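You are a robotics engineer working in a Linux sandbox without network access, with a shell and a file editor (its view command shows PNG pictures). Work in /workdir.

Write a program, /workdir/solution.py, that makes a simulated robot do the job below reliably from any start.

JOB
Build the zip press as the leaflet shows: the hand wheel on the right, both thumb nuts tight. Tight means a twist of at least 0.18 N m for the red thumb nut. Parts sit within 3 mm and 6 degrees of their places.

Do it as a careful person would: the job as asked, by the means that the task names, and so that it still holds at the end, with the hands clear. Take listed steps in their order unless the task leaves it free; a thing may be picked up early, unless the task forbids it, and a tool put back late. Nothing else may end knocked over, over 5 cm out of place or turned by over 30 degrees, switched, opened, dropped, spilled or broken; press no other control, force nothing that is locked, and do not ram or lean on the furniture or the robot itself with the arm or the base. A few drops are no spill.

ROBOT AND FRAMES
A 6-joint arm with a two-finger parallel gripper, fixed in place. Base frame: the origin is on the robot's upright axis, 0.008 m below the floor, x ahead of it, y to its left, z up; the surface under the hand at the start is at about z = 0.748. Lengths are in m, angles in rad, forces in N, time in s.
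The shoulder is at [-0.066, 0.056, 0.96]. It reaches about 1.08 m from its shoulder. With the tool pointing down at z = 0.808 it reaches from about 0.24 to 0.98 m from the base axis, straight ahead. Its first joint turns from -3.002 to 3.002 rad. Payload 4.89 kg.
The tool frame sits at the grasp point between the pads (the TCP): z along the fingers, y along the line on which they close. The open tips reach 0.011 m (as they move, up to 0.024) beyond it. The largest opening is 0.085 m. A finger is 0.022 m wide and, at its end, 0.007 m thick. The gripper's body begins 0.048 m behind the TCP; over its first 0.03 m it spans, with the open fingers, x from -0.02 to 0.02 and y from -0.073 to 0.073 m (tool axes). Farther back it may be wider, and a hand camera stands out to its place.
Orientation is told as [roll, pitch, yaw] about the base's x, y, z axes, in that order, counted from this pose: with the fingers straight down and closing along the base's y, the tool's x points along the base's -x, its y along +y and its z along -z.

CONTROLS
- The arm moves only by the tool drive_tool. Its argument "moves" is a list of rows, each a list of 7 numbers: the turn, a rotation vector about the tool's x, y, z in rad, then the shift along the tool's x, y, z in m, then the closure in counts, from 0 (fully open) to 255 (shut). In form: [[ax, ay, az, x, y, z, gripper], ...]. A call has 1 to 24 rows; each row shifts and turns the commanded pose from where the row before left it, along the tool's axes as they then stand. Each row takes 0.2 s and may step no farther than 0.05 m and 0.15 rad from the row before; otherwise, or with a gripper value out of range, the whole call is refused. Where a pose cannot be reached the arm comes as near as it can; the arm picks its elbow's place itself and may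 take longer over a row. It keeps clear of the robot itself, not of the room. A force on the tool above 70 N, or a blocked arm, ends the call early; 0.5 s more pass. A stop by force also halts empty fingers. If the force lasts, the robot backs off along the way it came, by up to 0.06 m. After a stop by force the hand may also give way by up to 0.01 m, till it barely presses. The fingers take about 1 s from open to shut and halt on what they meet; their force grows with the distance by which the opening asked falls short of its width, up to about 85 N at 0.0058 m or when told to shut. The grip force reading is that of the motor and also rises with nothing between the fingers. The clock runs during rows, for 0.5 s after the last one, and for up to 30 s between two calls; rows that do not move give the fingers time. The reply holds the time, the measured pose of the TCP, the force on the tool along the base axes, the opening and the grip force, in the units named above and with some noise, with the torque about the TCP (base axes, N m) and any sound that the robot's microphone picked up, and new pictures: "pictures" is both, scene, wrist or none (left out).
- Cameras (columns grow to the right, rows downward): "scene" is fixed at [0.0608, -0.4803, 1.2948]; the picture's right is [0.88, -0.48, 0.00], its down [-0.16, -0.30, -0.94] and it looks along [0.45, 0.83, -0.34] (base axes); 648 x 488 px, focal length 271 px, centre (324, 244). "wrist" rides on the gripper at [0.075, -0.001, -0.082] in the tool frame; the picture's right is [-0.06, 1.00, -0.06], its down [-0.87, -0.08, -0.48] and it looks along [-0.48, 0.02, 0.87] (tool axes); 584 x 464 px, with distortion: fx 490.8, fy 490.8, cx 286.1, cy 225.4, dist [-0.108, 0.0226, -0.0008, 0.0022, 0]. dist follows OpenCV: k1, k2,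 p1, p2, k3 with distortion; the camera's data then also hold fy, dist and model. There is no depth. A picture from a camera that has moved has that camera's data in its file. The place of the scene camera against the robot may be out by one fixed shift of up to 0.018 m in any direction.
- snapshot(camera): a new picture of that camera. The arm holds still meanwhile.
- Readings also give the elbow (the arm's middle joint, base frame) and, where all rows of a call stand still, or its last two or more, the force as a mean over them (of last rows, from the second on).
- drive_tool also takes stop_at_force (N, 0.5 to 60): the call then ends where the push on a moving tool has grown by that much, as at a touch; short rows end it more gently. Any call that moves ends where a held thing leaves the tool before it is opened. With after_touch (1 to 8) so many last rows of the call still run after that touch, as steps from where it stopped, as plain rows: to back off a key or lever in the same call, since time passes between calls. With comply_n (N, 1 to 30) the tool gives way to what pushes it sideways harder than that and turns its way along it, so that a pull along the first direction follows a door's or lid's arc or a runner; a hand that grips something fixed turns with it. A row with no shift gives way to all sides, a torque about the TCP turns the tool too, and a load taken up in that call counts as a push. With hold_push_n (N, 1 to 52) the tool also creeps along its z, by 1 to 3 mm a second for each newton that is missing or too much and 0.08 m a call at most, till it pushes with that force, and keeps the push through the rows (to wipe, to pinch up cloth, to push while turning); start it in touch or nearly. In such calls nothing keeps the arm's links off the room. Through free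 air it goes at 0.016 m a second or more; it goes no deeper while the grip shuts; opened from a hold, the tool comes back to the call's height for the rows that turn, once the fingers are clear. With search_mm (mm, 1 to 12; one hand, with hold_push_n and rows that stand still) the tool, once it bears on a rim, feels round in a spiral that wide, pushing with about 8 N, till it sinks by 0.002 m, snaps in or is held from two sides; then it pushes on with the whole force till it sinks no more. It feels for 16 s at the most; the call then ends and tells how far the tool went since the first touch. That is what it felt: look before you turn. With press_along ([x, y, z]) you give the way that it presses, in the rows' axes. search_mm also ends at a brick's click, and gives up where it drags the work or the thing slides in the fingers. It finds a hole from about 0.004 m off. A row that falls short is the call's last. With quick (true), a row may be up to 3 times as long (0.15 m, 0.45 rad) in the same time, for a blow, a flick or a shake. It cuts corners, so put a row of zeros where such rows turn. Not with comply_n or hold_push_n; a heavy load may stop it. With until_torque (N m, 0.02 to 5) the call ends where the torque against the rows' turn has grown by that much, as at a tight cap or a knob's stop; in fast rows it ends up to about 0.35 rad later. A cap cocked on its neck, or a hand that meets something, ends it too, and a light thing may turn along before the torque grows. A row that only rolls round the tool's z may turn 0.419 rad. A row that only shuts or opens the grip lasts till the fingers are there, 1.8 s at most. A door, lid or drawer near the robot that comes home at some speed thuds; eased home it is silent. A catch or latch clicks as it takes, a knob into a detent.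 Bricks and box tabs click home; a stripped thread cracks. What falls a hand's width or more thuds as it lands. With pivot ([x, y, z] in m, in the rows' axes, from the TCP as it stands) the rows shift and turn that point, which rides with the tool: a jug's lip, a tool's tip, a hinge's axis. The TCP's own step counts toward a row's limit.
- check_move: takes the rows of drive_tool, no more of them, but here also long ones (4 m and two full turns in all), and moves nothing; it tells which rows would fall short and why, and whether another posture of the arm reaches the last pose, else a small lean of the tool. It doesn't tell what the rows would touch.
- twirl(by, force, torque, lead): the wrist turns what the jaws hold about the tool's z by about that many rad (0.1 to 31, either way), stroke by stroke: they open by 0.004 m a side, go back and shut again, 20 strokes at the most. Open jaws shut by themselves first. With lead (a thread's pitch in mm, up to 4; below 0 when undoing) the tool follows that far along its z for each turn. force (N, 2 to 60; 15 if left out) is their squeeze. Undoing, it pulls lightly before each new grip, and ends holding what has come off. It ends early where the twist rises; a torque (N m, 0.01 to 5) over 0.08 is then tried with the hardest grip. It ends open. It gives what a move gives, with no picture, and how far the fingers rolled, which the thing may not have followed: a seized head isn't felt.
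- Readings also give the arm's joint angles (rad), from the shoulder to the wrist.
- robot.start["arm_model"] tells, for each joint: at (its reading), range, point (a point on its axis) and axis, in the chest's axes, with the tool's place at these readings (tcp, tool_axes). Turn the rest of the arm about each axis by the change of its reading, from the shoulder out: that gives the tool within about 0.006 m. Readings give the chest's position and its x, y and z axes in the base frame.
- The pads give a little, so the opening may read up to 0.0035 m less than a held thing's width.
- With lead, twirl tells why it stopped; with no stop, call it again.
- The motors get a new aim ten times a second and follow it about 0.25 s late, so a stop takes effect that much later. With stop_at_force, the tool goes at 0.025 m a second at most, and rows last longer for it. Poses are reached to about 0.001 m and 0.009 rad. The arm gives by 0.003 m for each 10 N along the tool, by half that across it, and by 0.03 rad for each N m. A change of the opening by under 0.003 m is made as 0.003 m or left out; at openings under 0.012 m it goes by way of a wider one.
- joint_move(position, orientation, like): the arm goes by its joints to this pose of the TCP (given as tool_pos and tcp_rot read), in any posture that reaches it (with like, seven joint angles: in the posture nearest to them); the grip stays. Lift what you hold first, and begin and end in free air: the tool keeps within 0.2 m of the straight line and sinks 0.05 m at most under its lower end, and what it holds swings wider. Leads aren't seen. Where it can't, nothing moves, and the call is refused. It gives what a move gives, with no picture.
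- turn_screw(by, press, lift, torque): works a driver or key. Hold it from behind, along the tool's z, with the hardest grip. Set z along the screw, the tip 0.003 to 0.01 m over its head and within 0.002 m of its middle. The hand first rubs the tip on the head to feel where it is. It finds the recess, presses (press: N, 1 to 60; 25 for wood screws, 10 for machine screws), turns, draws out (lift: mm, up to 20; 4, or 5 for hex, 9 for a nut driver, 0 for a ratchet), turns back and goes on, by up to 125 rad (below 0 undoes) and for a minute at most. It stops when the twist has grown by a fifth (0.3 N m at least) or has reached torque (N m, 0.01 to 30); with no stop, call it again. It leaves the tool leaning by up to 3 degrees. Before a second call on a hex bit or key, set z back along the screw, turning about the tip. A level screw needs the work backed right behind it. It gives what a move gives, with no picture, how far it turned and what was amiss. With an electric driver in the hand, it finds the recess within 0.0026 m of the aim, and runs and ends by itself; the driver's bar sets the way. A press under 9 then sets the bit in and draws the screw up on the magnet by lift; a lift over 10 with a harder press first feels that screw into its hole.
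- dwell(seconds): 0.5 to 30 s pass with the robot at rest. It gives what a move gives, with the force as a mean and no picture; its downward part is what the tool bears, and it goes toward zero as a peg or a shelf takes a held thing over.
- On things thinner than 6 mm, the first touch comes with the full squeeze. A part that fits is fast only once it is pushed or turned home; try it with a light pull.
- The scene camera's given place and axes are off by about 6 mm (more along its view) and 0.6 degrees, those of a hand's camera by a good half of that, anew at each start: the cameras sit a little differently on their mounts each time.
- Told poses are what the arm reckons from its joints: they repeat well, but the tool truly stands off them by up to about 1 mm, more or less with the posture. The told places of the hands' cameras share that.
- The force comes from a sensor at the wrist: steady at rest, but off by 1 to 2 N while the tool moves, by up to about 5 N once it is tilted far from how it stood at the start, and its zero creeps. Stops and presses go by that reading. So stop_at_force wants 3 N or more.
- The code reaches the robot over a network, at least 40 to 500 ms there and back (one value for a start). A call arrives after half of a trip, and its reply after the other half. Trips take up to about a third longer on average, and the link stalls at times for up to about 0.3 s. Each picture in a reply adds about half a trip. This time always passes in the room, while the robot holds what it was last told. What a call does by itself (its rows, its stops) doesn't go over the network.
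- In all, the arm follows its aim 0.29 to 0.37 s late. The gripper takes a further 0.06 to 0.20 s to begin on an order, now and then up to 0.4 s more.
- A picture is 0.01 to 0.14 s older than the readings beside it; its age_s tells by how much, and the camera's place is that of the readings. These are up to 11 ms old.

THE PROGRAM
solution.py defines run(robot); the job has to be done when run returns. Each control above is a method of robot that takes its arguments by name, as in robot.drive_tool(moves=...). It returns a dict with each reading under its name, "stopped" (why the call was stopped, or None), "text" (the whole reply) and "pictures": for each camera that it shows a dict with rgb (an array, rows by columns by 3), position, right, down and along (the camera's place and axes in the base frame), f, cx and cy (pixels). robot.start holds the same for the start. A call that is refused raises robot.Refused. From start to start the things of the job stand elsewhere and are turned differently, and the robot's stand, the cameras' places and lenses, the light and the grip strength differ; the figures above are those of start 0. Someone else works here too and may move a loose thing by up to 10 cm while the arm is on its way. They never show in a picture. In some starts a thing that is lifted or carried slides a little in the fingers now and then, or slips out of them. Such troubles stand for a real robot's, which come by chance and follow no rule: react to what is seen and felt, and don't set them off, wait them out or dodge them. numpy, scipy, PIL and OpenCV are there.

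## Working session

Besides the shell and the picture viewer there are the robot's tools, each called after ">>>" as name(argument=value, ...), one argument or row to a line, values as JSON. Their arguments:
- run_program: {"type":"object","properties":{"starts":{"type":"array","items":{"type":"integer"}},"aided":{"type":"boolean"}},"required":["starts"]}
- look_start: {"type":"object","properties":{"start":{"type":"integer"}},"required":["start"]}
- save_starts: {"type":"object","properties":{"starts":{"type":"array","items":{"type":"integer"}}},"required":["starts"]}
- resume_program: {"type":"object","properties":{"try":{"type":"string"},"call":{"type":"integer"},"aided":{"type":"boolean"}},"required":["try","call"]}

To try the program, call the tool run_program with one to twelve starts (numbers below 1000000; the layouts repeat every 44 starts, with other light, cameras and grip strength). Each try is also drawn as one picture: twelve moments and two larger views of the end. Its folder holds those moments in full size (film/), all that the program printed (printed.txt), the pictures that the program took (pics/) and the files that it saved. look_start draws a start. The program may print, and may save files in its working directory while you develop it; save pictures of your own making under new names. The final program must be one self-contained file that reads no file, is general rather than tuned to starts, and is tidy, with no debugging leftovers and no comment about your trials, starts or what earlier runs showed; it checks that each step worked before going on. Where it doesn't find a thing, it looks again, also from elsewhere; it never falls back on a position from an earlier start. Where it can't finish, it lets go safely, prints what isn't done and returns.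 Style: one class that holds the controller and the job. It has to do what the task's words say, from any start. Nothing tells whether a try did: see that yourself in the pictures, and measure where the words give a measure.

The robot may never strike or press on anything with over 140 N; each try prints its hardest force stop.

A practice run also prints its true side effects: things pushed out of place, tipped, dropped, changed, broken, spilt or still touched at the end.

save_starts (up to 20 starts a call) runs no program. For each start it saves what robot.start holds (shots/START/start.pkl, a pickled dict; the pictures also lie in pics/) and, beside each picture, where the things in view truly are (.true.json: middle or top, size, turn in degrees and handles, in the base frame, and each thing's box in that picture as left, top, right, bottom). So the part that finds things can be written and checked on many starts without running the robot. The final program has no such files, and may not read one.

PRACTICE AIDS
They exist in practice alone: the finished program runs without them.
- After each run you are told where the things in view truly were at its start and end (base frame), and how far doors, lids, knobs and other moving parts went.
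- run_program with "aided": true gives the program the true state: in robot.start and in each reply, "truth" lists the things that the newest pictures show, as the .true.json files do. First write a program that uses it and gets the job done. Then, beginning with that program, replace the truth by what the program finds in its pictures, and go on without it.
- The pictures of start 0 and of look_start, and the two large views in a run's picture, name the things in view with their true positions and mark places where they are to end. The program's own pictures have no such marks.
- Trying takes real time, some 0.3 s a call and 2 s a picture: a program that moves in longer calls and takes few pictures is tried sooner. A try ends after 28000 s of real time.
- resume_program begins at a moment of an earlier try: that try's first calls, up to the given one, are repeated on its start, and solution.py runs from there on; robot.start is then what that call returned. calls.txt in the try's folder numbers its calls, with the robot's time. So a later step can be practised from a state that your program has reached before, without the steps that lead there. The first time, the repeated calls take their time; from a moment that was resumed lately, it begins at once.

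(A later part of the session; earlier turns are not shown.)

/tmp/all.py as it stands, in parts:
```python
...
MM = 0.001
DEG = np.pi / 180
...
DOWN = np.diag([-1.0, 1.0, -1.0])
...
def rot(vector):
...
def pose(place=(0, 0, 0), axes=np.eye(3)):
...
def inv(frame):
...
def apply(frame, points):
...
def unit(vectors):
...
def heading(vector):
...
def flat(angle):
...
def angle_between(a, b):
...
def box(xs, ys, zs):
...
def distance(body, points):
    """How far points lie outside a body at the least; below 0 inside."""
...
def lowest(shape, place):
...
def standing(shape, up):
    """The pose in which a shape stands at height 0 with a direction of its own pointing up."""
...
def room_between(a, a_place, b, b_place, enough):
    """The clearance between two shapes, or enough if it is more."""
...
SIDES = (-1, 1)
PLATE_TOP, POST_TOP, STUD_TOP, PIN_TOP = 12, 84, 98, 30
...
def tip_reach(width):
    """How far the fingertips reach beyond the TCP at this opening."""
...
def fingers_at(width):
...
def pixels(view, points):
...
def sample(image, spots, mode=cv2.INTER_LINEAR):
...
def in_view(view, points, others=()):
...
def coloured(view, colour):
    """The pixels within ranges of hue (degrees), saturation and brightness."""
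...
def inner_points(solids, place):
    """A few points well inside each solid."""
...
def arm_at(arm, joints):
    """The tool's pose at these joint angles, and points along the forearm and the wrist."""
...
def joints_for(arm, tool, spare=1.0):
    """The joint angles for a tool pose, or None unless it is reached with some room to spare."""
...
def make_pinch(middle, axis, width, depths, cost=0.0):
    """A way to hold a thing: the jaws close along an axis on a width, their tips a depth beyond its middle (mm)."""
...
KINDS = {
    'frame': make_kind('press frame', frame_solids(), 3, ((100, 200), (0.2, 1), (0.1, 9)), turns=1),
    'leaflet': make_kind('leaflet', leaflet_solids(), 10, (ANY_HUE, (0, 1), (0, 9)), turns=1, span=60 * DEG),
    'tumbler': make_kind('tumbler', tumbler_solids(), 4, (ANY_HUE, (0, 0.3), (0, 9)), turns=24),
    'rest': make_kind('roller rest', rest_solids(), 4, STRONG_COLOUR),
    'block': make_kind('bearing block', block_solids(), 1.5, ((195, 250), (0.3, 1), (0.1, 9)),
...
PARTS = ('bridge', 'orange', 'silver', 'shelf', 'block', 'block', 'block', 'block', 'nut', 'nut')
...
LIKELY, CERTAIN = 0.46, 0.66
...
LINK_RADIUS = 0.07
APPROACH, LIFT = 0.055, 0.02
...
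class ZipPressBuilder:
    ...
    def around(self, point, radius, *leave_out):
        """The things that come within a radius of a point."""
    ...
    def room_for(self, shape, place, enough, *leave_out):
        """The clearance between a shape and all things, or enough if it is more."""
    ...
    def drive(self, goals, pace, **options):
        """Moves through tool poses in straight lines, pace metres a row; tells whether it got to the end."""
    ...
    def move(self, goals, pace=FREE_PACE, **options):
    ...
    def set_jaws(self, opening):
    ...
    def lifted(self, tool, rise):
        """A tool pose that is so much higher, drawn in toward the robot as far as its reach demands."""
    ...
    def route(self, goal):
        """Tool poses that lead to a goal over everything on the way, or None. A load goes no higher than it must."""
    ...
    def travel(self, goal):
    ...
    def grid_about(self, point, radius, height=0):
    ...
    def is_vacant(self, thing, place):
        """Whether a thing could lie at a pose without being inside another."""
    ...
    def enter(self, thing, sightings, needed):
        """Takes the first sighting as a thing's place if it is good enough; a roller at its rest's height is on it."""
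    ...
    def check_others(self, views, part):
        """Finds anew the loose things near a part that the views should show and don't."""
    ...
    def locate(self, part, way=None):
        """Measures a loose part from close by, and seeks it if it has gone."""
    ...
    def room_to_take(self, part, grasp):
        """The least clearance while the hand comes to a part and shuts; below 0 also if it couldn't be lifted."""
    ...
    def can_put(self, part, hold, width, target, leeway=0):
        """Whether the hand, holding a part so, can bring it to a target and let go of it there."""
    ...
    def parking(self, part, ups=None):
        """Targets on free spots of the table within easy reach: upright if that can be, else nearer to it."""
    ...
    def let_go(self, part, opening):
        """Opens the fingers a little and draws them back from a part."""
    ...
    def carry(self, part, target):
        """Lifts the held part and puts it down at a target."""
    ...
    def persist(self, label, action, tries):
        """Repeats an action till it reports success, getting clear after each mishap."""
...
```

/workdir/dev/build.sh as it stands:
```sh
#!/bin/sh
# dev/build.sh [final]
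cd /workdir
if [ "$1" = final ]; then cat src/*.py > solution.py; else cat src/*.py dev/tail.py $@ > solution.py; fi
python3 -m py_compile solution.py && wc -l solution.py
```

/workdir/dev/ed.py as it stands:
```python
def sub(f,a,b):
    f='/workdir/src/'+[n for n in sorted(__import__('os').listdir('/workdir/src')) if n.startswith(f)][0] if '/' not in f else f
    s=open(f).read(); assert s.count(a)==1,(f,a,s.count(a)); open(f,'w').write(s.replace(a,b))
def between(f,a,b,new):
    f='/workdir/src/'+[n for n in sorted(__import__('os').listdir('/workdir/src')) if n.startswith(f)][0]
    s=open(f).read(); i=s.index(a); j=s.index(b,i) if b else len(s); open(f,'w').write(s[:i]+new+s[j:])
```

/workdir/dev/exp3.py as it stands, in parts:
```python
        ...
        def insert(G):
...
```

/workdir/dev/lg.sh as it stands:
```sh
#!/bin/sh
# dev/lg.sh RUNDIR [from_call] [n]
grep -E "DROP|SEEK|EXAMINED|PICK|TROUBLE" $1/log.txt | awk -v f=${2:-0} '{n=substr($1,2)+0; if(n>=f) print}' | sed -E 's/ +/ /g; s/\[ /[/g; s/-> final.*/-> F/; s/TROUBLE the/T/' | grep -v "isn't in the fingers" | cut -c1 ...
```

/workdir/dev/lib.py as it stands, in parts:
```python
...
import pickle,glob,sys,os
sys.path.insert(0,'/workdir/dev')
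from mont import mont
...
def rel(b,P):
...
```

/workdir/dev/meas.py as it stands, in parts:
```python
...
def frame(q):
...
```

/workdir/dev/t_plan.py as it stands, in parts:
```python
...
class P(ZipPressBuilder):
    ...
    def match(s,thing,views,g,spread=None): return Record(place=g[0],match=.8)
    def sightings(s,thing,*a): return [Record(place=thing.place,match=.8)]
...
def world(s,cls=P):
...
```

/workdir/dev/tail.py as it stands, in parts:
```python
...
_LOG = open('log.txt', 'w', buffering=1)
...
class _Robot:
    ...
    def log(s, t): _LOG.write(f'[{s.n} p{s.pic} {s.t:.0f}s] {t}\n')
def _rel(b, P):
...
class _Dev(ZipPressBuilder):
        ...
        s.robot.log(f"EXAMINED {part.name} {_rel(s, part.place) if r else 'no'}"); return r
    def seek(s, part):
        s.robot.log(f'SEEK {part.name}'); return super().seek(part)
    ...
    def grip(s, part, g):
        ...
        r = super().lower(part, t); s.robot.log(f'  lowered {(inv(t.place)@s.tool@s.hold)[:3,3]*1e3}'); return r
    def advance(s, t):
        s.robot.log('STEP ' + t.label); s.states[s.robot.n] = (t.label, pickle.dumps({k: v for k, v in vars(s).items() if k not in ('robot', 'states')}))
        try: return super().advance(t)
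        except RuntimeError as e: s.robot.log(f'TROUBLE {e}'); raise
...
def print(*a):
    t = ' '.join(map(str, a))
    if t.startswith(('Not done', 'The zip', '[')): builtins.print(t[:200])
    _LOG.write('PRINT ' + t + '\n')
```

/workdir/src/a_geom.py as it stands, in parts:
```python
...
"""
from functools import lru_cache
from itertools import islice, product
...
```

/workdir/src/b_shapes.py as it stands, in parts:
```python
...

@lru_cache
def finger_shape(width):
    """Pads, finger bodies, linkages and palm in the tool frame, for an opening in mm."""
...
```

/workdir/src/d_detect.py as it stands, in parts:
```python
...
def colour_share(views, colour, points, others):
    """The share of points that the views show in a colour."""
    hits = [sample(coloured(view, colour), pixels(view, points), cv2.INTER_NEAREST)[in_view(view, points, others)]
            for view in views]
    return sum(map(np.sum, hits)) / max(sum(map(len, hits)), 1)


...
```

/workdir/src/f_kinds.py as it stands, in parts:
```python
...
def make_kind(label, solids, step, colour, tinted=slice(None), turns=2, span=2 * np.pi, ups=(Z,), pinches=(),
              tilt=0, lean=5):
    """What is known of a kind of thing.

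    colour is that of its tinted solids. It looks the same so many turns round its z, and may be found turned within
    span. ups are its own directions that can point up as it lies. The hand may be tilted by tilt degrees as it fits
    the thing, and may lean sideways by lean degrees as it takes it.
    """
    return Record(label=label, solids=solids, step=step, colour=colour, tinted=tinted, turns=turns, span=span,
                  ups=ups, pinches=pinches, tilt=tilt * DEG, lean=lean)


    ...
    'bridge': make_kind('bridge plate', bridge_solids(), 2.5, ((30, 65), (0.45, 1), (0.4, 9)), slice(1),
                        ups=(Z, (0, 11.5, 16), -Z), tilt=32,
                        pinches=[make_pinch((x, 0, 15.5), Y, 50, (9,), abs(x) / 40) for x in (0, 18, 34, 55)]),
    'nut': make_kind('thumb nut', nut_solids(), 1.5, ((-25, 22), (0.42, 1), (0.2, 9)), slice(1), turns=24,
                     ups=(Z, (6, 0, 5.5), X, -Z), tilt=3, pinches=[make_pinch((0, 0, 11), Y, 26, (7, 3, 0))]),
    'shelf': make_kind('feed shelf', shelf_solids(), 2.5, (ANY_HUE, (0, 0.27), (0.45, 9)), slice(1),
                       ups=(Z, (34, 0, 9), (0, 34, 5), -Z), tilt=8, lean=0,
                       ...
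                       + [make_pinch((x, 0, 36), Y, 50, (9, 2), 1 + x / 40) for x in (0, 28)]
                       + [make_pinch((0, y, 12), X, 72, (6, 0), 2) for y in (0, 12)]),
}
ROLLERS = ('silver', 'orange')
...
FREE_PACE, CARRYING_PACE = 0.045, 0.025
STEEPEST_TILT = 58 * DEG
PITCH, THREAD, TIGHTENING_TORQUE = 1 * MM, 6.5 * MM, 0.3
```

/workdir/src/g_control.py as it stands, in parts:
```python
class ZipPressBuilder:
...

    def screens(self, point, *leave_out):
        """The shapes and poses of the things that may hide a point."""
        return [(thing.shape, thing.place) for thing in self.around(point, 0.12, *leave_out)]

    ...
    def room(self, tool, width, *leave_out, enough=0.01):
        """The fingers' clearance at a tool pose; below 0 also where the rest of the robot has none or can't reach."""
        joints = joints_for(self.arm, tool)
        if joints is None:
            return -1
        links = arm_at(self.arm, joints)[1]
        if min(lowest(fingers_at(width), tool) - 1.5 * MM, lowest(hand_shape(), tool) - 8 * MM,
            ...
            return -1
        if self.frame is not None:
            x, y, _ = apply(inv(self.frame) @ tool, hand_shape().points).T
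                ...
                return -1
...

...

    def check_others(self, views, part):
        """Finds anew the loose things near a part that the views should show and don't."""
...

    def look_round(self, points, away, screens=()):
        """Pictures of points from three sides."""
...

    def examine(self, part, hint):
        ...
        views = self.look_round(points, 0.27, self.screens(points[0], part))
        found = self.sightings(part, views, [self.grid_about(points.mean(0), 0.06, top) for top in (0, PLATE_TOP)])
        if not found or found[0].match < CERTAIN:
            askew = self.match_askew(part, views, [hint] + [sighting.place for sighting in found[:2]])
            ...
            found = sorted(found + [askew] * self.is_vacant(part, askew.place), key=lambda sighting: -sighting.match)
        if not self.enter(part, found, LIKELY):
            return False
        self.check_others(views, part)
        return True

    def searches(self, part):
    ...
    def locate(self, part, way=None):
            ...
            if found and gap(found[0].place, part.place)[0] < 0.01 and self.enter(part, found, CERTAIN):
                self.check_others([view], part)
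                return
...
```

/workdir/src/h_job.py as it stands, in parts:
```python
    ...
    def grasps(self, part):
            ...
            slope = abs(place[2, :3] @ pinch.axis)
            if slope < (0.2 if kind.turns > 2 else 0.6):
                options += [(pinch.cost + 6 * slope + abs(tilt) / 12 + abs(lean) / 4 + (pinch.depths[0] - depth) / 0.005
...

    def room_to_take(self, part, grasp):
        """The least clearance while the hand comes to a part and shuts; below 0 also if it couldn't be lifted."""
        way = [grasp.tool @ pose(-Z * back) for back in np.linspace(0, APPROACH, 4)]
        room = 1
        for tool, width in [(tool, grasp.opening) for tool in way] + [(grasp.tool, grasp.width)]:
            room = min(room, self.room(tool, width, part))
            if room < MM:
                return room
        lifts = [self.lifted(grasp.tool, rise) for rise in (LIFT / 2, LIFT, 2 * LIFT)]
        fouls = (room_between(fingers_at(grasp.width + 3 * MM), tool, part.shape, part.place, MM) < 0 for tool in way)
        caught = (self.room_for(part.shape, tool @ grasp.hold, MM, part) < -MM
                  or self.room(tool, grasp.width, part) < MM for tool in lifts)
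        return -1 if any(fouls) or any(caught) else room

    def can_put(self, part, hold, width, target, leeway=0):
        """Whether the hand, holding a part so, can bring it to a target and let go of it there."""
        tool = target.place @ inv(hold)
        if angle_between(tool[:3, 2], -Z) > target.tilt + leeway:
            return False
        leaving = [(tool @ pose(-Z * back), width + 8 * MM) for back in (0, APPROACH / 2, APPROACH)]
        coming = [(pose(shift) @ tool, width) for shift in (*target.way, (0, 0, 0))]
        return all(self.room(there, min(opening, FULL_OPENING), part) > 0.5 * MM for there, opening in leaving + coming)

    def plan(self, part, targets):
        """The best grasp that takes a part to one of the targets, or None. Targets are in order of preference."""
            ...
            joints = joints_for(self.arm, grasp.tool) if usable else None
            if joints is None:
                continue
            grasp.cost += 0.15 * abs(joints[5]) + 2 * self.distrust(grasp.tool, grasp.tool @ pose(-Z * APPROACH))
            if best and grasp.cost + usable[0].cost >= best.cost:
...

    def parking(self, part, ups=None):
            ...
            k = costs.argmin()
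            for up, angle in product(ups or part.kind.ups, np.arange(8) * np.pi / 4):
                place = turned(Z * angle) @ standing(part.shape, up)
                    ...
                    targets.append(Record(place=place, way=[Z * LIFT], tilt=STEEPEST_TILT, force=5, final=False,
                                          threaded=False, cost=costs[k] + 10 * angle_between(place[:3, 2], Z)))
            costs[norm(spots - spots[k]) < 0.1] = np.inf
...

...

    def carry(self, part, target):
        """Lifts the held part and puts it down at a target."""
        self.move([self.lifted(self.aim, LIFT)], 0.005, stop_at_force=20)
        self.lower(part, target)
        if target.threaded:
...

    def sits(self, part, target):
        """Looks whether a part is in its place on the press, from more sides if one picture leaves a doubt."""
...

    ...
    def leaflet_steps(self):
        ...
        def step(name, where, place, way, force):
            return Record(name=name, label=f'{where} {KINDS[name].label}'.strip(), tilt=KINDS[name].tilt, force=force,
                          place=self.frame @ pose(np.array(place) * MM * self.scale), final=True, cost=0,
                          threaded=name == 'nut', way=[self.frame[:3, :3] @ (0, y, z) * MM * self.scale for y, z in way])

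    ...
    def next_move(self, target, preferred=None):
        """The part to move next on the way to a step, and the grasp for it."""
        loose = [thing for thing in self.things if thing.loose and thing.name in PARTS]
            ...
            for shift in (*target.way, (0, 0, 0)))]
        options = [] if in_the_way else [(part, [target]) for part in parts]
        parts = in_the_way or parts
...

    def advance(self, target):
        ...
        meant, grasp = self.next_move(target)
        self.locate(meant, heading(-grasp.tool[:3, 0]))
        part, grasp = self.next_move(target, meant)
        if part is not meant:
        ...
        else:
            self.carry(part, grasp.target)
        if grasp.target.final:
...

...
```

```bash
cd /workdir && cp -r src old/src_v3 && cat > /tmp/e.py <<'E'
import sys; sys.path.insert(0,'/workdir/dev')
from ed import *
sub('a_','from functools','from contextlib import contextmanager\nfrom functools')
sub('d_','''    """The share of points that the views show in a colour."""
    hits = [sample(coloured(view, colour), pixels(view, points), cv2.INTER_NEAREST)[in_view(view, points, others)]
            for view in views]
    return sum(map(np.sum, hits)) / max(sum(map(len, hits)), 1)''','''    """Of the points that the views show, the share that has a colour; one if they show none."""
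    hits = [sample(coloured(view, colour), pixels(view, points), cv2.INTER_NEAREST)[in_view(view, points, others)]
            for view in views]
    return (sum(map(np.sum, hits)) + 0.1) / (sum(map(len, hits)) + 0.1)''')
sub('f_','''    span. ups are its own directions that can point up as it lies. The hand may be tilted by tilt degrees as it fits
    the thing, and may lean sideways by lean degrees as it takes it.''','''    span. ups are its own directions that can point up as it lies; it is righted by turning it to earlier ones. The
    hand may be tilted by tilt degrees as it fits the thing, and may lean sideways by lean degrees as it takes it.''')
sub('f_','''                        ups=(Z, (0, 11.5, 16), -Z), tilt=32,
                        pinches=[make_pinch((x, 0, 15.5), Y, 50, (9,), abs(x) / 40) for x in (0, 18, 34, 55)]),''','''                        ups=(Z, X, -Z, (0, 11.5, 16)), tilt=32,
                        pinches=[make_pinch((x, 0, 15.5), Y, 50, (9, 2, -5.5), x / 40) for x in (0, 18, 34, 55)]),''')
sub('f_','''                     ups=(Z, (6, 0, 5.5), X, -Z), tilt=3, pinches=[make_pinch((0, 0, 11), Y, 26, (7, 3, 0))]),''','''                     ups=(Z, (6, 0, 5.5), X, -Z), tilt=3,
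                     pinches=[make_pinch((0, 0, 11), Y, 26, (7, 3, 0)), make_pinch((0, 0, 1), Y, 26, (5, 3.5), 3)]),''')
sub('f_','''                       + [make_pinch((0, y, 12), X, 72, (6, 0), 2) for y in (0, 12)]),''','''                       + [make_pinch((0, y, 12), X, 72, (6, 0), 2) for y in (0, 12)]
                       + [make_pinch((28, 0, 12), Y, 39, (6, 0), 2), make_pinch((28, 0, 18.5), Z, 37.1, (0, -8), 2)]),''')
between('g_','    def check_others','    def look_round','''    def check_others(self, views, part, point):
        """Finds anew the other loose things near a point that the views should show and don't."""
        for thing in self.around(point, 0.15, part):
            points = inner_points(thing.shape.solids, thing.place)
            screens = self.screens(points[0], thing)
            if not thing.loose or sum(in_view(view, points, screens).mean() for view in views) < 1:
                continue
            if self.match(thing, views, [thing.place], (0.001, 0.001, 0, 0, 0, 0.01)).match < LIKELY:
                found = self.enter(thing, self.sightings(thing, views, [self.grid_about(points.mean(0), 0.1)]), LIKELY)
                if not found and thing.name in PARTS:
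                    thing.place = None

''')
sub('g_','''        found = self.sightings(part, views, [self.grid_about(points.mean(0), 0.06, top) for top in (0, PLATE_TOP)])
''','''        self.check_others(views, part, points.mean(0))
        found = self.sightings(part, views, [self.grid_about(points.mean(0), 0.06, top) for top in (0, PLATE_TOP)])
''')
sub('g_','''        if not self.enter(part, found, LIKELY):
            return False
        self.check_others(views, part)
        return True
''','''        return self.enter(part, found, LIKELY)
''')
sub('g_','self.check_others([view], part)','self.check_others([view], part, points.mean(0))')
sub('g_','''    def screens(self''','''    @contextmanager
    def supposing(self, things, place):
        """Lets things count as being at another place, or nowhere, for a while."""
        places = [thing.place for thing in things]
        for thing in things:
            thing.place = place
        yield
        for thing, true_place in zip(things, places):
            thing.place = true_place

    def screens(self''')
sub('h_','0.2 if kind.turns > 2 else 0.6','0.2 if kind.turns > 2 else 0.75')
between('h_','    def room_to_take','    def can_put','''    def room_to_take(self, part, grasp):
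        """The least clearance while the hand comes to a part and shuts."""
        way = [grasp.tool @ pose(-Z * back) for back in np.linspace(0, APPROACH, 4)]
        room = 1
        for tool, width in [(tool, grasp.opening) for tool in way] + [(grasp.tool, grasp.width)]:
            room = min(room, self.room(tool, width, part))
            if room < MM:
                return room
        fouls = (room_between(fingers_at(width), tool, part.shape, part.place, MM) < 0
                 for tool in way for width in (grasp.width + 3 * MM, grasp.opening))
        return -1 if any(fouls) else room

    def way_out(self, part, grasp):
        """A shift, straight up if that can be, that lifts a part without its catching on anything; or None."""
        for way in (Z, *(2 * Z + flat(angle) for angle in np.arange(8) * np.pi / 4)):
            lifts = [self.lifted(pose(way * LIFT * share) @ grasp.tool, 0) for share in (1, 0.5, 0.25, 2)]
            if all(self.room_for(part.shape, tool @ grasp.hold, MM, part) > -MM
                   and self.room(tool, grasp.width, part) > MM for tool in lifts):
                return (lifts[0] - grasp.tool)[:3, 3]
        return None

''')
sub('h_','''    def plan(self, part, targets):''','''    def leads_on(self, part, target):
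        """Whether a part at a target is upright, or can be turned nearer to that from there."""
        if target.useful is None:
            with self.supposing([part], target.place):
                target.useful = bool(self.plan(part, self.parking(part, part.kind.ups[:target.rank])))
        return target.useful

    def plan(self, part, targets):''')
sub('h_','''            if room < MM:
                continue
            grasp.target = next((t for t in usable if self.can_put(part, grasp.hold, grasp.width, t)), None)
''','''            grasp.lift = self.way_out(part, grasp) if room > MM else None
            if grasp.lift is None:
                continue
            grasp.target = next((target for target in usable if self.can_put(part, grasp.hold, grasp.width, target)
                                 and self.leads_on(part, target)), None)
''')
sub('h_','''            for up, angle in product(ups or part.kind.ups, np.arange(8) * np.pi / 4):''','''            for (rank, up), angle in product(enumerate(ups or part.kind.ups), np.arange(8) * np.pi / 4):''')
sub('h_','''                                          threaded=False, cost=costs[k] + 10 * angle_between(place[:3, 2], Z)))''','''                                          threaded=False, rank=rank, useful=None if rank else True,
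                                          cost=costs[k] + 12 * rank))''')
sub('h_','''final=True, cost=0,
''','''final=True, useful=True, cost=0,
''')
sub('h_','''    def carry(self, part, target):
        """Lifts the held part and puts it down at a target."""
        self.move([self.lifted(self.aim, LIFT)], 0.005, stop_at_force=20)
''','''    def carry(self, part, lift, target):
        """Lifts the held part and puts it down at a target."""
        self.move([pose(lift) @ self.aim], 0.005, stop_at_force=20)
''')
sub('h_','self.carry(part, grasp.target)','self.carry(part, grasp.lift, grasp.target)')
sub('h_','''    def sits(self''','''    def press_down(self, part):
        """Presses lightly, with shut fingers, on the top of a part that is tipped up, so that it settles."""
        points = apply(part.place, part.shape.points)
        top = points[points[:, 2] > points[:, 2].max() - 2 * MM].mean(0) + Z * tip_reach(0)
        for turn in np.arange(4) * np.pi / 2:
            tool = pose(top, rot(Z * (heading(part.place[:3, 0]) + turn)) @ DOWN)
            above, below = pose(Z * 0.03) @ tool, pose(-Z * 0.012) @ tool
            if min(self.room(there, 0, part) for there in (above, tool, below)) > MM:
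                self.set_jaws(0)
                self.travel(above)
                self.drive([below], 0.002, stop_at_force=4)
                self.move([above], 0.01)
                return

    def sits(self''')
between('h_','        options = [] if in_the_way else','    def advance','''        if not in_the_way:
            for part in parts:
                if grasp := self.plan(part, [target]):
                    return part, grasp
        parts = in_the_way or parts
        for part in parts:
            if grasp := self.plan(part, self.parking(part)):
                return part, grasp
        return self.freeing_move(parts[0])

    def freeing_move(self, part):
        """The neighbour to put aside, and the grasp for it, if neighbours keep a part from being taken."""
        others = [other for other in self.around(part.place[:3, 3], 0.15, part) if other.loose and other.name in PARTS]
        others.sort(key=lambda other: room_between(part.shape, part.place, other.shape, other.place, 0.1))
        with self.supposing(others, None):
            helps = others and self.plan(part, self.parking(part))
        for other in others if helps else []:
            if grasp := self.plan(other, self.parking(other)):
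                return other, grasp
        return part, None

''')
sub('h_','''        """The part to move next on the way to a step, and the grasp for it."""''','''        """The part to move next on the way to a step, and the grasp for it if there is one."""''')
sub('h_','''        self.locate(meant, heading(-grasp.tool[:3, 0]))
''','''        self.locate(meant, grasp and heading(-grasp.tool[:3, 0]))
''')
sub('h_','''            return False
        x, y, z =''','''            return False
        if grasp is None:
            self.press_down(part)
            raise RuntimeError(f"the {part.kind.label} can't be taken as it lies")
        x, y, z =''')
E
python3 /tmp/e.py && cat > dev/t_right.py <<'E'
# kinematic test of righting: t_right.py layout name
import sys; sys.path.insert(0,'dev')
from t_plan import *
s=int(sys.argv[1]); rng=np.random.default_rng(s)
for name in sys.argv[2:]:
  for k,up in enumerate(KINDS[name].ups):
    if k==0: continue
    b=world(s); parts=[t for t in b.things if t.name==name]; p=parts[0]
    while True:
        pl=b.frame@pose((rng.uniform(-.3,.3),rng.uniform(-.2,.17),0),rot(Z*rng.uniform(0,7)))@standing(p.shape,up)
        if b.room_for(p.shape,pl,.01,p)>.001 and b.is_vacant(p,pl): break
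    p.place=pl; t=time.time(); log=f'{s} {name} {rel(b,pl)}:'
    for i in range(6):
        g=b.plan(p,b.parking(p))
        if g is None: log+=' NONE'; break
        log+=f' [w{g.width/b.scale*1e3:.0f} {angle_between(g.tool[:3,2],-Z)/DEG:.0f}/{angle_between((g.target.place@inv(g.hold))[:3,2],-Z)/DEG:.0f} c{g.cost-12*g.target.rank:.0f}>r{g.target.rank}]'; p.place=g.target.place
        if g.target.rank==0: break
    print(log,f'cpu{time.time()-t:.0f}',flush=True)
E
nproc; (for n in block nut bridge shelf; do timeout 550 python3 dev/t_right.py 0 $n & done; wait)
```

```text
2
0 shelf [-290.1  100.9   34.5] yaw6 tip75: [w50 28/47 c5>r0] cpu1
0 block [-290.1  100.9   10.3] yaw6 tip90: [w29 35/55 c4>r0] cpu2
0 block [64.  69.9 14.4] yaw-142 tip90: [w21 35/55 c4>r0] cpu8
0 nut [  82.2 -100.2    5.4] yaw16 tip47: [w26 15/36 c7>r0] cpu19
0 bridge [-290.1  100.9   74.4] yaw6 tip90: [w50 35/55 c5>r0] cpu20
0 nut [-290.1  100.9   12.8] yaw6 tip90: [w26 35/55 c5>r0] cpu12
0 block [261.  101.9  29.7] yaw1 tip180: [w29 35/55 c5>r1] [w29 35/55 c6>r0] cpu30
0 bridge [ -98.3 -144.4   19.5] yaw-179 tip180: [w50 35/55 c7>r1] [w50 55/35 c5>r0] cpu37
0 bridge [ -57.3 -126.6    5.2] yaw36 tip36: [w50 36/0 c7>r0] cpu1
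0 shelf [64.  69.9 19.5] yaw-142 tip82: NONE cpu75
0 nut [64.  69.9 16. ] yaw-142 tip180: [w26 35/55 c7>r2] [w26 0/43 c1>r1] [w26 0/47 c2>r0] cpu47
0 shelf [261.  101.9  41.7] yaw1 tip180: [w72 0/0 c3>r3] [w39 55/50 c8>r1] [w50 28/47 c4>r0] cpu248
```

```bash
cd /workdir && cat > /tmp/e.py <<'E'
import sys; sys.path.insert(0,'/workdir/dev')
from ed import *
sub('f_','''                       + [make_pinch((0, y, 12), X, 72, (6, 0), 2) for y in (0, 12)]
                       + [make_pinch((28, 0, 12), Y, 39, (6, 0), 2), make_pinch((28, 0, 18.5), Z, 37.1, (0, -8), 2)]),''','''                       + [make_pinch((0, y, 11.5), X, 72, (6, -2), 2) for y in (0, 15)]
                       + [make_pinch((28, 0, 12), Y, 39, (6, 0), 2), make_pinch((28, 0, 18.5), Z, 37.1, (-4,), 2)]),''')
sub('b_','''@lru_cache
def hand_shape''','''def bite(shape, hold, width):
    """The smaller of the areas on which the two pads bear on a held shape."""
    areas = []
    for side in SIDES:
        pad = box(np.arange(-10, 11, 2), [side * (width / 2 / MM - 0.5)], tip_reach(width) / MM - np.arange(1, 38, 2))
        areas.append(np.sum(distance(shape, apply(inv(hold), pad * MM)) < 0) * (2 * MM) ** 2)
    return min(areas)


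@lru_cache
def hand_shape''')
sub('h_','''            if joints is None:
                continue
            grasp.cost += 0.15''','''            if joints is None or bite(part.shape, grasp.hold, grasp.width) < LEAST_BITE:
                continue
            grasp.cost += 0.15''')
sub('f_','STEEPEST_TILT = 58 * DEG','STEEPEST_TILT, LEAST_BITE = 58 * DEG, 22 * MM ** 2')
between('g_','''        joints = joints_for(self.arm, tool)
        if joints is None:
            return -1''','        if self.frame is not None:','''        if min(lowest(fingers_at(width), tool) - 1.5 * MM, lowest(hand_shape(), tool) - 8 * MM) < self.table:
            return -1
        joints = joints_for(self.arm, tool)
        if joints is None:
            return -1
        links = arm_at(self.arm, joints)[1]
        if links[:, 2].min() - LINK_RADIUS < self.table:
            return -1
''')
E
python3 /tmp/e.py; (timeout 550 python3 -m cProfile -s tottime dev/t_right.py 0 shelf | head -32 | cut -c1-150 & timeout 550 python3 dev/t_right.py 0 bridge nut block; wait)
```

```text
0 bridge [-290.1  100.9   74.4] yaw6 tip90: [w50 35/55 c5>r0] cpu9
0 shelf [-290.1  100.9   34.5] yaw6 tip75: [w50 28/47 c5>r0] cpu1
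0 shelf [64.  69.9 19.5] yaw-142 tip82: [w72 28/54 c8>r0] cpu4
0 shelf [261.  101.9  41.7] yaw1 tip180: [w72 45/53 c7>r2] [w72 28/54 c7>r0] cpu8
         9341920 function calls (9326965 primitive calls) in 13.455 seconds

   Ordered by: internal time

   ncalls  tottime  percall  cumtime  percall filename:lineno(function)
   709896    2.499    0.000    2.499    0.000 {method 'reduce' of 'numpy.ufunc' objects}
     11/4    1.080    0.098   12.422    3.105 all.py:1235(plan)
   233218    0.822    0.000    0.861    0.000 all.py:47(apply)
    11243    0.727    0.000    3.714    0.000 all.py:734(around)
   222982    0.697    0.000    1.353    0.000 all.py:43(inv)
   224370    0.669    0.000    1.395    0.000 _linalg.py:2623(norm)
    14349    0.570    0.000    2.273    0.000 all.py:161(room_between)
    13924    0.401    0.000    1.021    0.000 all.py:110(distance)
   260624    0.361    0.000    0.495    0.000 _twodim_base_impl.py:176(eye)
    69018    0.311    0.000    0.311    0.000 {built-in method numpy.array}
       53    0.289    0.005    0.634    0.012 all.py:115(make_shape)
     6885    0.286    0.000    0.881    0.000 all.py:620(joints_for)
   260615    0.283    0.000    0.778    0.000 all.py:33(pose)
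    13894    0.206    0.000    0.642    0.000 numeric.py:1556(cross)
    29038    0.193    0.000    0.193    0.000 {Rodrigues}
    59372    0.186    0.000    0.291    0.000 all.py:145(lowest)
   224370    0.160    0.000    1.579    0.000 all.py:51(norm)
     6320    0.159    0.000    0.835    0.000 all.py:1178(grasps)
    84740    0.152    0.000    0.236    0.000 numeric.py:1420(normalize_axis_tuple)
     5437    0.149    0.000    0.388    0.000 all.py:89(box)
    32497    0.143    0.000    0.294    0.000 shape_base.py:220(vstack)
     3711    0.130    0.000    0.509    0.000 all.py:608(arm_at)
     8412    0.120    0.000    0.216    0.000 function_base.py:26(linspace)
    42370    0.117    0.000    0.401    0.000 numeric.py:1482(moveaxis)
0 bridge [ -98.3 -144.4   19.5] yaw-179 tip180: [w50 35/55 c7>r1] [w50 55/35 c5>r0] cpu23
0 bridge [ -57.3 -126.6    5.2] yaw36 tip36: NONE cpu3
0 nut [-35.8 153.2   5.4] yaw-160 tip47: [w26 0/47 c2>r0] cpu3
0 nut [269.4 -29.8  12.8] yaw-56 tip90: [w26 35/55 c8>r0] cpu13
0 nut [-51.2  71.8  16. ] yaw-75 tip180: [w26 55/35 c8>r2] [w26 35/55 c6>r0] cpu28
0 block [ 259.2 -157.5   10.3] yaw-68 tip90: [w29 35/55 c5>r0] cpu2
0 block [256.5 158.1  14.4] yaw6 tip90: [w21 35/55 c5>r0] cpu5
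0 block [218.2 163.   29.7] yaw24 tip180: [w29 35/55 c5>r1] [w29 35/55 c6>r0] cpu15
```

```bash
cd /workdir && grep -c "LEAST_BITE" src/*.py | tr '\n' ' '; (for s in 2 14; do timeout 560 python3 dev/t_right.py $s shelf bridge nut block & done; wait)
```

```text
src/a_geom.py:0 src/b_shapes.py:0 src/c_vision.py:0 src/d_detect.py:0 src/e_arm.py:0 src/f_kinds.py:1 src/g_control.py:0 src/h_job.py:1 2 shelf [-143.   -89.6   33.6] yaw-33 tip75: [w50 20/55 c3>r0] cpu1
14 shelf [216.1  37.3  32.2] yaw-140 tip75: [w50 0/0 c3>r1] [w50 20/55 c3>r0] cpu1
2 shelf [-187.3 -179.6   19. ] yaw110 tip82: [w72 28/54 c7>r0] cpu3
14 shelf [157.4  65.   18.2] yaw-173 tip82: [w72 0/0 c3>r2] [w72 28/54 c7>r0] cpu4
14 shelf [ 222.8 -141.5   39. ] yaw12 tip180: [w72 45/53 c7>r2] [w72 28/54 c7>r0] cpu6
2 shelf [ 79.9 158.   40.6] yaw-86 tip180: [w72 45/53 c7>r2] [w72 28/54 c7>r0] cpu7
14 bridge [ 152.8 -139.2   69.4] yaw-30 tip90: [w50 35/55 c5>r0] cpu3
2 bridge [ -65.  -130.7   72.3] yaw139 tip90: [w50 35/55 c5>r0] cpu7
14 bridge [ 139.4 -129.2   18.2] yaw74 tip180: [w50 35/55 c7>r1] [w50 35/55 c5>r0] cpu9
14 bridge [-131.5   42.1    4.9] yaw-85 tip36: NONE cpu2
14 nut [113.3 168.5   5.1] yaw-21 tip47: [w26 11/46 c3>r0] cpu1
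14 nut [ -42.  -182.6   12. ] yaw92 tip90: [w26 45/45 c6>r0] cpu6
2 bridge [-109.1  142.    18.9] yaw-171 tip180: [w50 35/55 c7>r1] [w50 35/55 c5>r0] cpu22
2 bridge [ 116.3 -160.3    5.1] yaw42 tip36: NONE cpu2
2 nut [-178.9  127.2    5.3] yaw-87 tip47: [w26 10/37 c2>r0] cpu3
2 nut [209.5  38.4  12.5] yaw163 tip90: [w26 0/0 c6>r2] [w26 0/43 c1>r1] [w26 0/47 c2>r0] cpu14
14 nut [-255.1   90.2   14.9] yaw-42 tip180: [w26 0/0 c1>r3] [w26 55/35 c9>r2] [w26 0/43 c1>r1] [w26 0/47 c2>r0] cpu54
14 block [-171.4  150.9    9.6] yaw130 tip90: [w29 0/0 c1>r1] [w29 35/55 c5>r0] cpu2
14 block [ 238.1 -146.6   13.4] yaw-2 tip90: [w21 35/55 c3>r0] cpu3
2 nut [197.6 -15.7  15.6] yaw-82 tip180: [w26 55/35 c9>r2] [w26 0/43 c1>r1] [w26 0/47 c2>r0] cpu38
2 block [-239.6 -185.7   10. ] yaw-78 tip90: [w29 45/45 c8>r0] cpu2
2 block [-68.9 160.3  14. ] yaw-123 tip90: [w30 35/55 c6>r1] [w29 45/45 c6>r0] cpu5
14 block [-178.1   97.1   27.8] yaw-91 tip180: [w29 45/45 c5>r1] [w29 35/55 c5>r0] cpu17
2 block [159.5 -49.3  28.9] yaw79 tip180: [w29 35/55 c5>r1] [w29 35/55 c5>r0] cpu9
```

```bash
cd /workdir && (timeout 570 python3 dev/t_plan.py 0 8 12 14 & timeout 570 python3 dev/t_plan.py 27 34 36 5; wait) | grep -v "is built" | cut -c1-330
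```

```text
0  blo(0,0.1,10) blo(0,0.2,7) bri>PARK(0,0.9,7) sil(0,0.4,10) blo(0,0.1,10) blo(0,0.1,10) ora(0,0.4,10) bri(0,0.2,10) nut(0,0.2,10) nut(0,0.2,10) she(0,0.2,10) sim 296 cpu 12
27  blo(0,0.1,10) blo(0,0.2,10) sil(0,0.3,10) blo(0,0.1,10) blo>PARK(35,3.7,10) blo(0,0.3,10) ora(0,0.4,10) bri(0,0.2,10) nut(0,0.2,10) nut>PARK(20,3.0,10) nut(0,0.2,10) she(0,0.2,10) sim 324 cpu 19
8  blo(0,0.1,10) blo(0,0.3,10) sil(0,0.3,10) blo(0,0.2,10) blo>PARK(20,2.7,7) blo(0,0.2,10) ora(0,0.4,10) bri(0,0.4,10) nut(0,0.2,10) nut(0,0.2,10) she(0,0.1,10) sim 304 cpu 15
12  blo(0,0.2,6) blo(0,0.2,10) sil(0,0.4,10) blo(0,0.2,10) blo(0,0.2,10) ora(0,0.4,10) bri(0,0.4,10) nut(0,0.2,10) nut>PARK(10,1.4,8) nut(0,0.2,10) she(0,0.2,10) sim 299 cpu 16
34  blo(0,0.0,7) blo(0,0.2,8) bri>PARK(0,0.8,10) sil(0,0.4,10) blo(0,0.1,10) blo(0,0.2,10) ora(0,0.4,10) bri(0,0.4,10) nut>PARK(20,3.0,10) nut(0,0.2,10) nut>PARK(28,3.7,10) nut(0,0.2,10) she(0,0.1,10) sim 349 cpu 25
14  blo(0,0.2,10) blo(0,0.2,10) sil(0,0.4,10) blo(0,0.3,10) blo>PARK(10,1.9,10) blo(0,0.2,10) ora(0,0.4,10) bri(0,0.4,10) nut(0,0.2,10) nut(0,0.2,10) she(0,0.1,10) sim 300 cpu 17
36  blo(21,3.1,6) blo(0,0.2,10) sil(0,0.3,10) blo(0,0.2,9) blo(0,0.1,10) ora(0,0.4,10) bri(0,0.3,10) nut(5,1.6,10) nut>PARK(20,3.0,10) nut(0,0.2,10) she(0,0.2,10) sim 303 cpu 25
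5  blo(0,0.1,10) blo(0,0.2,10) sil(0,0.2,10) blo(0,0.1,10) blo(0,0.3,10) ora(0,0.4,10) bri(0,1.1,10) nut(0,0.2,10) nut(0,0.2,10) she(0,0.1,10) sim 277 cpu 10
```

```bash
cd /workdir && cat > dev/x_stance.py <<'E'


# ======== experiment: parts are first put into odd stances ========
_steps = _Dev.leaflet_steps
def _turn(s, part, ups):
    for up in ups:
        def act():
            s.locate(part); g = s.plan(part, s.parking(part, [up]))
            ok = g is not None
            if not ok:
                own = min(part.kind.ups, key=lambda u: abs(unit(np.array(u, float))[2] - part.place[2, 2]))
                T = s.parking(part, [own]); g = s.plan(part, T[int(s.rng.integers(len(T) - 2)):])
            if g is None: raise RuntimeError('no plan')
            s.grip(part, g); s.carry(part, g.lift, g.target); return ok
        if not s.persist('scramble', act, 4): break
def _tip(s, part):
    def act():
        s.locate(part); g = s.plan(part, s.parking(part, [Z])); s.grip(part, g); s.move([pose(g.lift) @ s.aim], 0.005)
        for t in s.parking(part, [(0, 1, 1)]):
            tool = pose(Z * 0.012) @ t.place @ inv(s.hold)
            if s.room(tool, 0.06) > 0.002 and s.route(tool): break
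        s.travel(tool); s.let_go(part, 0.06); return True
    s.persist('tip', act, 3)
def _scrambled(s):
    k = int(abs(s.frame[0, 3]) * 1e6); s.rng = np.random.default_rng(k)
    P = lambda n, i=0: [t for t in s.things if t.name == n][i]
    _turn(s, P('nut'), [X, -Z]); _turn(s, P('nut', 1), [X] if k % 2 else [(6, 0, 5.5)])
    _turn(s, P('shelf'), [[(34, 0, 9), -Z], [(34, 0, 9)], [(0, 34, 5), -Z]][k % 3])
    _turn(s, P('block'), [X, -Z])
    _tip(s, P('bridge')) if k % 5 < 2 else _turn(s, P('bridge'), [X, -Z])
    s.robot.log('STEP scrambled'); s.bad_poses = []
    return _steps(s)
_Dev.leaflet_steps = _scrambled
E
python3 - <<'E'
import sys; sys.path.insert(0,'/workdir/dev')
from ed import *
sub('/workdir/dev/tail.py','''    def seek(s, part):''','''    def press_down(s, part):
        s.robot.log(f'PICK-PRESS {part.name} {_rel(s, part.place)}'); return super().press_down(part)
    def seek(s, part):''')
sub('/workdir/dev/tail.py','''    _LOG.write('PRINT ' + t + '\\n')''','''    _LOG.write(('[0] TROUBLE ' if t.startswith(('scramble', 'tip', 'survey', 'withdraw')) else 'PRINT ') + t + '\\n')''')
E
dev/build.sh dev/x_stance.py
```

```text
1636 solution.py
```

>>> run_program(
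  starts=[46,48,49,50,51,52],
)

```text
start 46: the program ran to its end; ended at 6311 s after 1973 calls; force stops 0; side effects: press table on the floor; picture: runs/017_start46/film.png
truly, at the start (base frame, m): blue bearing block middle [0.679, 0.292, 0.759], turned 45.0 degrees; blue bearing block middle [0.394, 0.36, 0.759], turned 4.0 degrees; blue bearing block middle [0.423, 0.463, 0.759], turned 116.0 degrees; blue bearing block middle [0.287, 0.627, 0.759], turned 117.0 degrees; silver drive roller middle [0.784, 0.141, 0.775], turned -35.0 degrees; orange rubber roller middle [0.332, 0.531, 0.775], turned -18.0 degrees; yellow bridge plate middle [0.83, 0.259, 0.754], turned -93.0 degrees; white feed shelf middle [0.654, 0.449, 0.766], turned 17.0 degrees; red thumb nut middle [0.536, 0.492, 0.753], turned -16.0 degrees; red thumb nut middle [0.488, 0.61, 0.753], turned 96.0 degrees; wooden roller rest middle [0.772, 0.149, 0.761], turned -35.0 degrees; tumbler middle [0.907, -0.04, 0.791], turned 143.0 degrees
truly, at the end (base frame, m): blue bearing block middle [0.532, 0.389, 0.771], turned -47.0 degrees; blue bearing block middle [0.532, 0.389, 0.8], turned 133.0 degrees; yellow bridge plate middle [0.572, 0.348, 0.824], turned 134.0 degrees; red thumb nut middle [0.6, 0.293, 0.841], turned -11.0 degrees; red thumb nut middle [0.544, 0.4, 0.841], turned -46.0 degrees
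Not done: feed shelf
[23] parks, cpu 2141

start 48: the program ran to its end; ended at 1805 s after 627 calls; force stops 0; side effects: none; picture: runs/017_start48/film.png
truly, at the start (base frame, m): blue bearing block middle [0.742, 0.517, 0.763], turned 44.0 degrees; blue bearing block middle [0.312, 0.529, 0.763], turned -100.0 degrees; blue bearing block middle [0.405, 0.433, 0.763], turned 158.0 degrees; blue bearing block middle [0.565, 0.56, 0.763], turned -33.0 degrees; silver drive roller middle [0.825, 0.262, 0.778], turned -74.0 degrees; orange rubber roller middle [0.44, 0.616, 0.778], turned -80.0 degrees; yellow bridge plate middle [0.538, 0.185, 0.758], turned -50.0 degrees; white feed shelf middle [0.516, 0.326, 0.769], turned 157.0 degrees; red thumb nut middle [0.696, 0.609, 0.756], turned -3.0 degrees; red thumb nut middle [0.631, 0.595, 0.756], turned 110.0 degrees; tumbler middle [0.275, 0.349, 0.794], turned -79.0 degrees; wooden roller rest middle [0.441, 0.617, 0.765], turned -80.0 degrees
truly, at the end (base frame, m): blue bearing block middle [0.599, 0.481, 0.804], turned -47.0 degrees; blue bearing block middle [0.68, 0.396, 0.774], turned 133.0 degrees; blue bearing block middle [0.6, 0.481, 0.774], turned -47.0 degrees; silver drive roller middle [0.65, 0.429, 0.783], turned -47.0 degrees; orange rubber roller middle [0.639, 0.439, 0.812], turned 133.0 degrees; yellow bridge plate middle [0.64, 0.439, 0.828], turned 133.0 degrees; white feed shelf middle [0.609, 0.409, 0.781], turned -47.0 degrees; red thumb nut middle [0.667, 0.385, 0.845], turned -150.0 degrees; red thumb nut middle [0.612, 0.493, 0.845], turned -159.0 degrees; wooden roller rest middle [0.821, 0.275, 0.765], turned -74.0 degrees; wooden roller rest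 middle [0.44, 0.616, 0.765], turned -79.0 degrees; tumbler middle [0.275, 0.349, 0.794], turned -79.0 degrees; leaflet middle [0.927, 0.645, 0.881], turned -44.0 degrees
The zip press is built.
[22] parks, cpu 217

start 49: the program ran to its end; ended at 1983 s after 700 calls; force stops 0; side effects: none; picture: runs/017_start49/film.png
truly, at the start (base frame, m): blue bearing block middle [0.83, -0.246, 0.76], turned -87.0 degrees; blue bearing block middle [0.76, 0.238, 0.76], turned 79.0 degrees; blue bearing block middle [0.519, 0.098, 0.76], turned 112.0 degrees; blue bearing block middle [0.499, 0.291, 0.76], turned -150.0 degrees; silver drive roller middle [0.492, -0.322, 0.775], turned -52.0 degrees; orange rubber roller middle [0.662, 0.071, 0.775], turned -107.0 degrees; yellow bridge plate middle [0.743, -0.232, 0.755], turned 106.0 degrees; white feed shelf middle [0.722, -0.536, 0.766], turned 68.0 degrees; red thumb nut middle [0.741, 0.095, 0.753], turned 2.0 degrees; red thumb nut middle [0.746, 0.178, 0.753], turned -125.0 degrees; wooden roller rest middle [0.483, -0.312, 0.762], turned -52.0 degrees
truly, at the end (base frame, m): blue bearing block middle [0.666, -0.215, 0.8], turned 91.0 degrees; blue bearing block middle [0.666, -0.215, 0.772], turned 91.0 degrees; blue bearing block middle [0.664, -0.1, 0.772], turned 91.0 degrees; silver drive roller middle [0.665, -0.171, 0.78], turned -89.0 degrees; yellow bridge plate middle [0.665, -0.157, 0.825], turned 91.0 degrees; white feed shelf middle [0.623, -0.158, 0.778], turned 91.0 degrees; red thumb nut middle [0.649, -0.215, 0.842], turned 96.0 degrees; red thumb nut middle [0.681, -0.099, 0.842], turned 102.0 degrees; wooden roller rest middle [0.483, -0.312, 0.762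], turned -52.0 degrees; wooden roller rest middle [0.662, 0.071, 0.762], turned -107.0 degrees; leaflet middle [0.995, -0.144, 0.875], turned -92.0 degrees
The zip press is built.
[27] parks, cpu 297

start 50: the program ran to its end; ended at 2080 s after 752 calls; force stops 0; side effects: none; picture: runs/017_start50/film.png
truly, at the start (base frame, m): blue bearing block middle [0.674, 0.506, 0.748], turned -173.0 degrees; blue bearing block middle [0.473, 0.288, 0.748], turned 6.0 degrees; blue bearing block middle [0.609, 0.724, 0.748], turned -155.0 degrees; blue bearing block middle [0.625, 0.561, 0.748], turned 116.0 degrees; silver drive roller middle [0.807, 0.066, 0.764], turned -38.0 degrees; orange rubber roller middle [0.394, 0.603, 0.764], turned -87.0 degrees; yellow bridge plate middle [0.728, 0.409, 0.743], turned 160.0 degrees; white feed shelf middle [0.867, 0.306, 0.755], turned 82.0 degrees; red thumb nut middle [0.537, 0.606, 0.742], turned 88.0 degrees; red thumb nut middle [0.578, 0.653, 0.742], turned 28.0 degrees; wooden roller rest middle [0.395, 0.603, 0.75], turned -87.0 degrees
truly, at the end (base frame, m): blue bearing block middle [0.611, 0.407, 0.76], turned -51.0 degrees; blue bearing block middle [0.611, 0.407, 0.789], turned 128.0 degrees; blue bearing block middle [0.683, 0.316, 0.76], turned 129.0 degrees; silver drive roller middle [0.656, 0.35, 0.769], turned -51.0 degrees; orange rubber roller middle [0.647, 0.361, 0.798], turned 128.0 degrees; yellow bridge plate middle [0.647, 0.36, 0.814], turned -52.0 degrees; white feed shelf middle [0.614, 0.335, 0.766], turned -52.0 degrees; red thumb nut middle [0.67, 0.305, 0.831], turned 69.0 degrees; red thumb nut middle [0.624, 0.417, 0.831], turned 72.0 degrees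; tumbler middle [0.434, 0.15, 0.78], turned 115.0 degrees; wooden roller rest middle [0.796, 0.074, 0.75], turned -38.0 degrees; wooden roller rest middle [0.395, 0.604, 0.75], turned -87.0 degrees; leaflet middle [0.922, 0.586, 0.864], turned -49.0 degrees
The zip press is built.
[26] parks, cpu 263

start 51: the program ran to its end; ended at 2070 s after 655 calls; force stops 0; side effects: none; picture: runs/017_start51/film.png
truly, at the start (base frame, m): blue bearing block middle [0.403, 0.444, 0.765], turned -151.0 degrees; blue bearing block middle [0.496, 0.511, 0.765], turned 155.0 degrees; blue bearing block middle [0.335, 0.597, 0.765], turned -40.0 degrees; blue bearing block middle [0.664, 0.575, 0.765], turned -176.0 degrees; silver drive roller middle [0.619, 0.124, 0.78], turned -12.0 degrees; orange rubber roller middle [0.418, 0.6, 0.78], turned -64.0 degrees; yellow bridge plate middle [0.864, 0.331, 0.759], turned 126.0 degrees; white feed shelf middle [0.564, 0.558, 0.771], turned 44.0 degrees; red thumb nut middle [0.454, 0.697, 0.758], turned -75.0 degrees; red thumb nut middle [0.296, 0.704, 0.758], turned 8.0 degrees; tumbler middle [0.23, 0.41, 0.796], turned 37.0 degrees; wooden roller rest middle [0.419, 0.6, 0.767], turned -64.0 degrees
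truly, at the end (base frame, m): blue bearing block middle [0.538, 0.465, 0.777], turned 131.0 degrees; blue bearing block middle [0.616, 0.375, 0.806], turned -49.0 degrees; blue bearing block middle [0.617, 0.375, 0.777], turned -49.0 degrees; blue bearing block middle [0.538, 0.465, 0.806], turned 131.0 degrees; silver drive roller middle [0.587, 0.41, 0.785], turned -49.0 degrees; yellow bridge plate middle [0.578, 0.421, 0.832], turned -49.0 degrees; white feed shelf middle [0.545, 0.391, 0.783], turned -49.0 degrees; red thumb nut middle [0.604, 0.364, 0.849], turned -177.0 degrees; red thumb nut middle [0.551, 0.476, 0.849], turned 51.0 degrees; wooden roller rest middle [0.419, 0.6, 0.767], turned -64.0 degrees; wooden roller rest middle [0.605, 0.126, 0.767], turned -12.0 degrees; tumbler middle [0.23, 0.41, 0.796], turned 37.0 degrees
The zip press is built.
[17] parks, cpu 321

start 52: the program ran to its end; ended at 2065 s after 698 calls; force stops 0; side effects: none; picture: runs/017_start52/film.png
truly, at the start (base frame, m): blue bearing block middle [0.137, 0.71, 0.748], turned -141.0 degrees; blue bearing block middle [0.305, 0.469, 0.748], turned 101.0 degrees; blue bearing block middle [0.507, 0.873, 0.748], turned -155.0 degrees; blue bearing block middle [0.483, 0.693, 0.748], turned 56.0 degrees; silver drive roller middle [0.62, 0.365, 0.763], turned -17.0 degrees; orange rubber roller middle [0.421, 0.644, 0.763], turned -69.0 degrees; yellow bridge plate middle [0.627, 0.52, 0.743], turned -35.0 degrees; white feed shelf middle [0.512, 0.272, 0.754], turned -24.0 degrees; red thumb nut middle [0.236, 0.457, 0.741], turned -61.0 degrees; red thumb nut middle [0.275, 0.701, 0.741], turned -20.0 degrees; wooden roller rest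 middle [0.42, 0.644, 0.75], turned -69.0 degrees; wooden roller rest middle [0.607, 0.368, 0.75], turned -17.0 degrees
truly, at the end (base frame, m): blue bearing block middle [0.418, 0.525, 0.759], turned 140.0 degrees; blue bearing block middle [0.506, 0.451, 0.759], turned 140.0 degrees; silver drive roller middle [0.473, 0.479, 0.768], turned -40.0 degrees; orange rubber roller middle [0.463, 0.488, 0.796], turned 140.0 degrees; yellow bridge plate middle [0.462, 0.488, 0.812], turned -40.0 degrees; white feed shelf middle [0.435, 0.457, 0.765], turned 140.0 degrees; red thumb nut middle [0.429, 0.538, 0.829], turned 35.0 degrees; red thumb nut middle [0.495, 0.439, 0.829], turned 92.0 degrees; wooden roller rest middle [0.42, 0.644, 0.75], turned -69.0 degrees; wooden roller rest middle [0.607, 0.368, 0.75], turned -17.0 degrees; leaflet middle [0.732, 0.7, 0.875], turned -40.0 degrees
The zip press is built.
[24] parks, cpu 330
```

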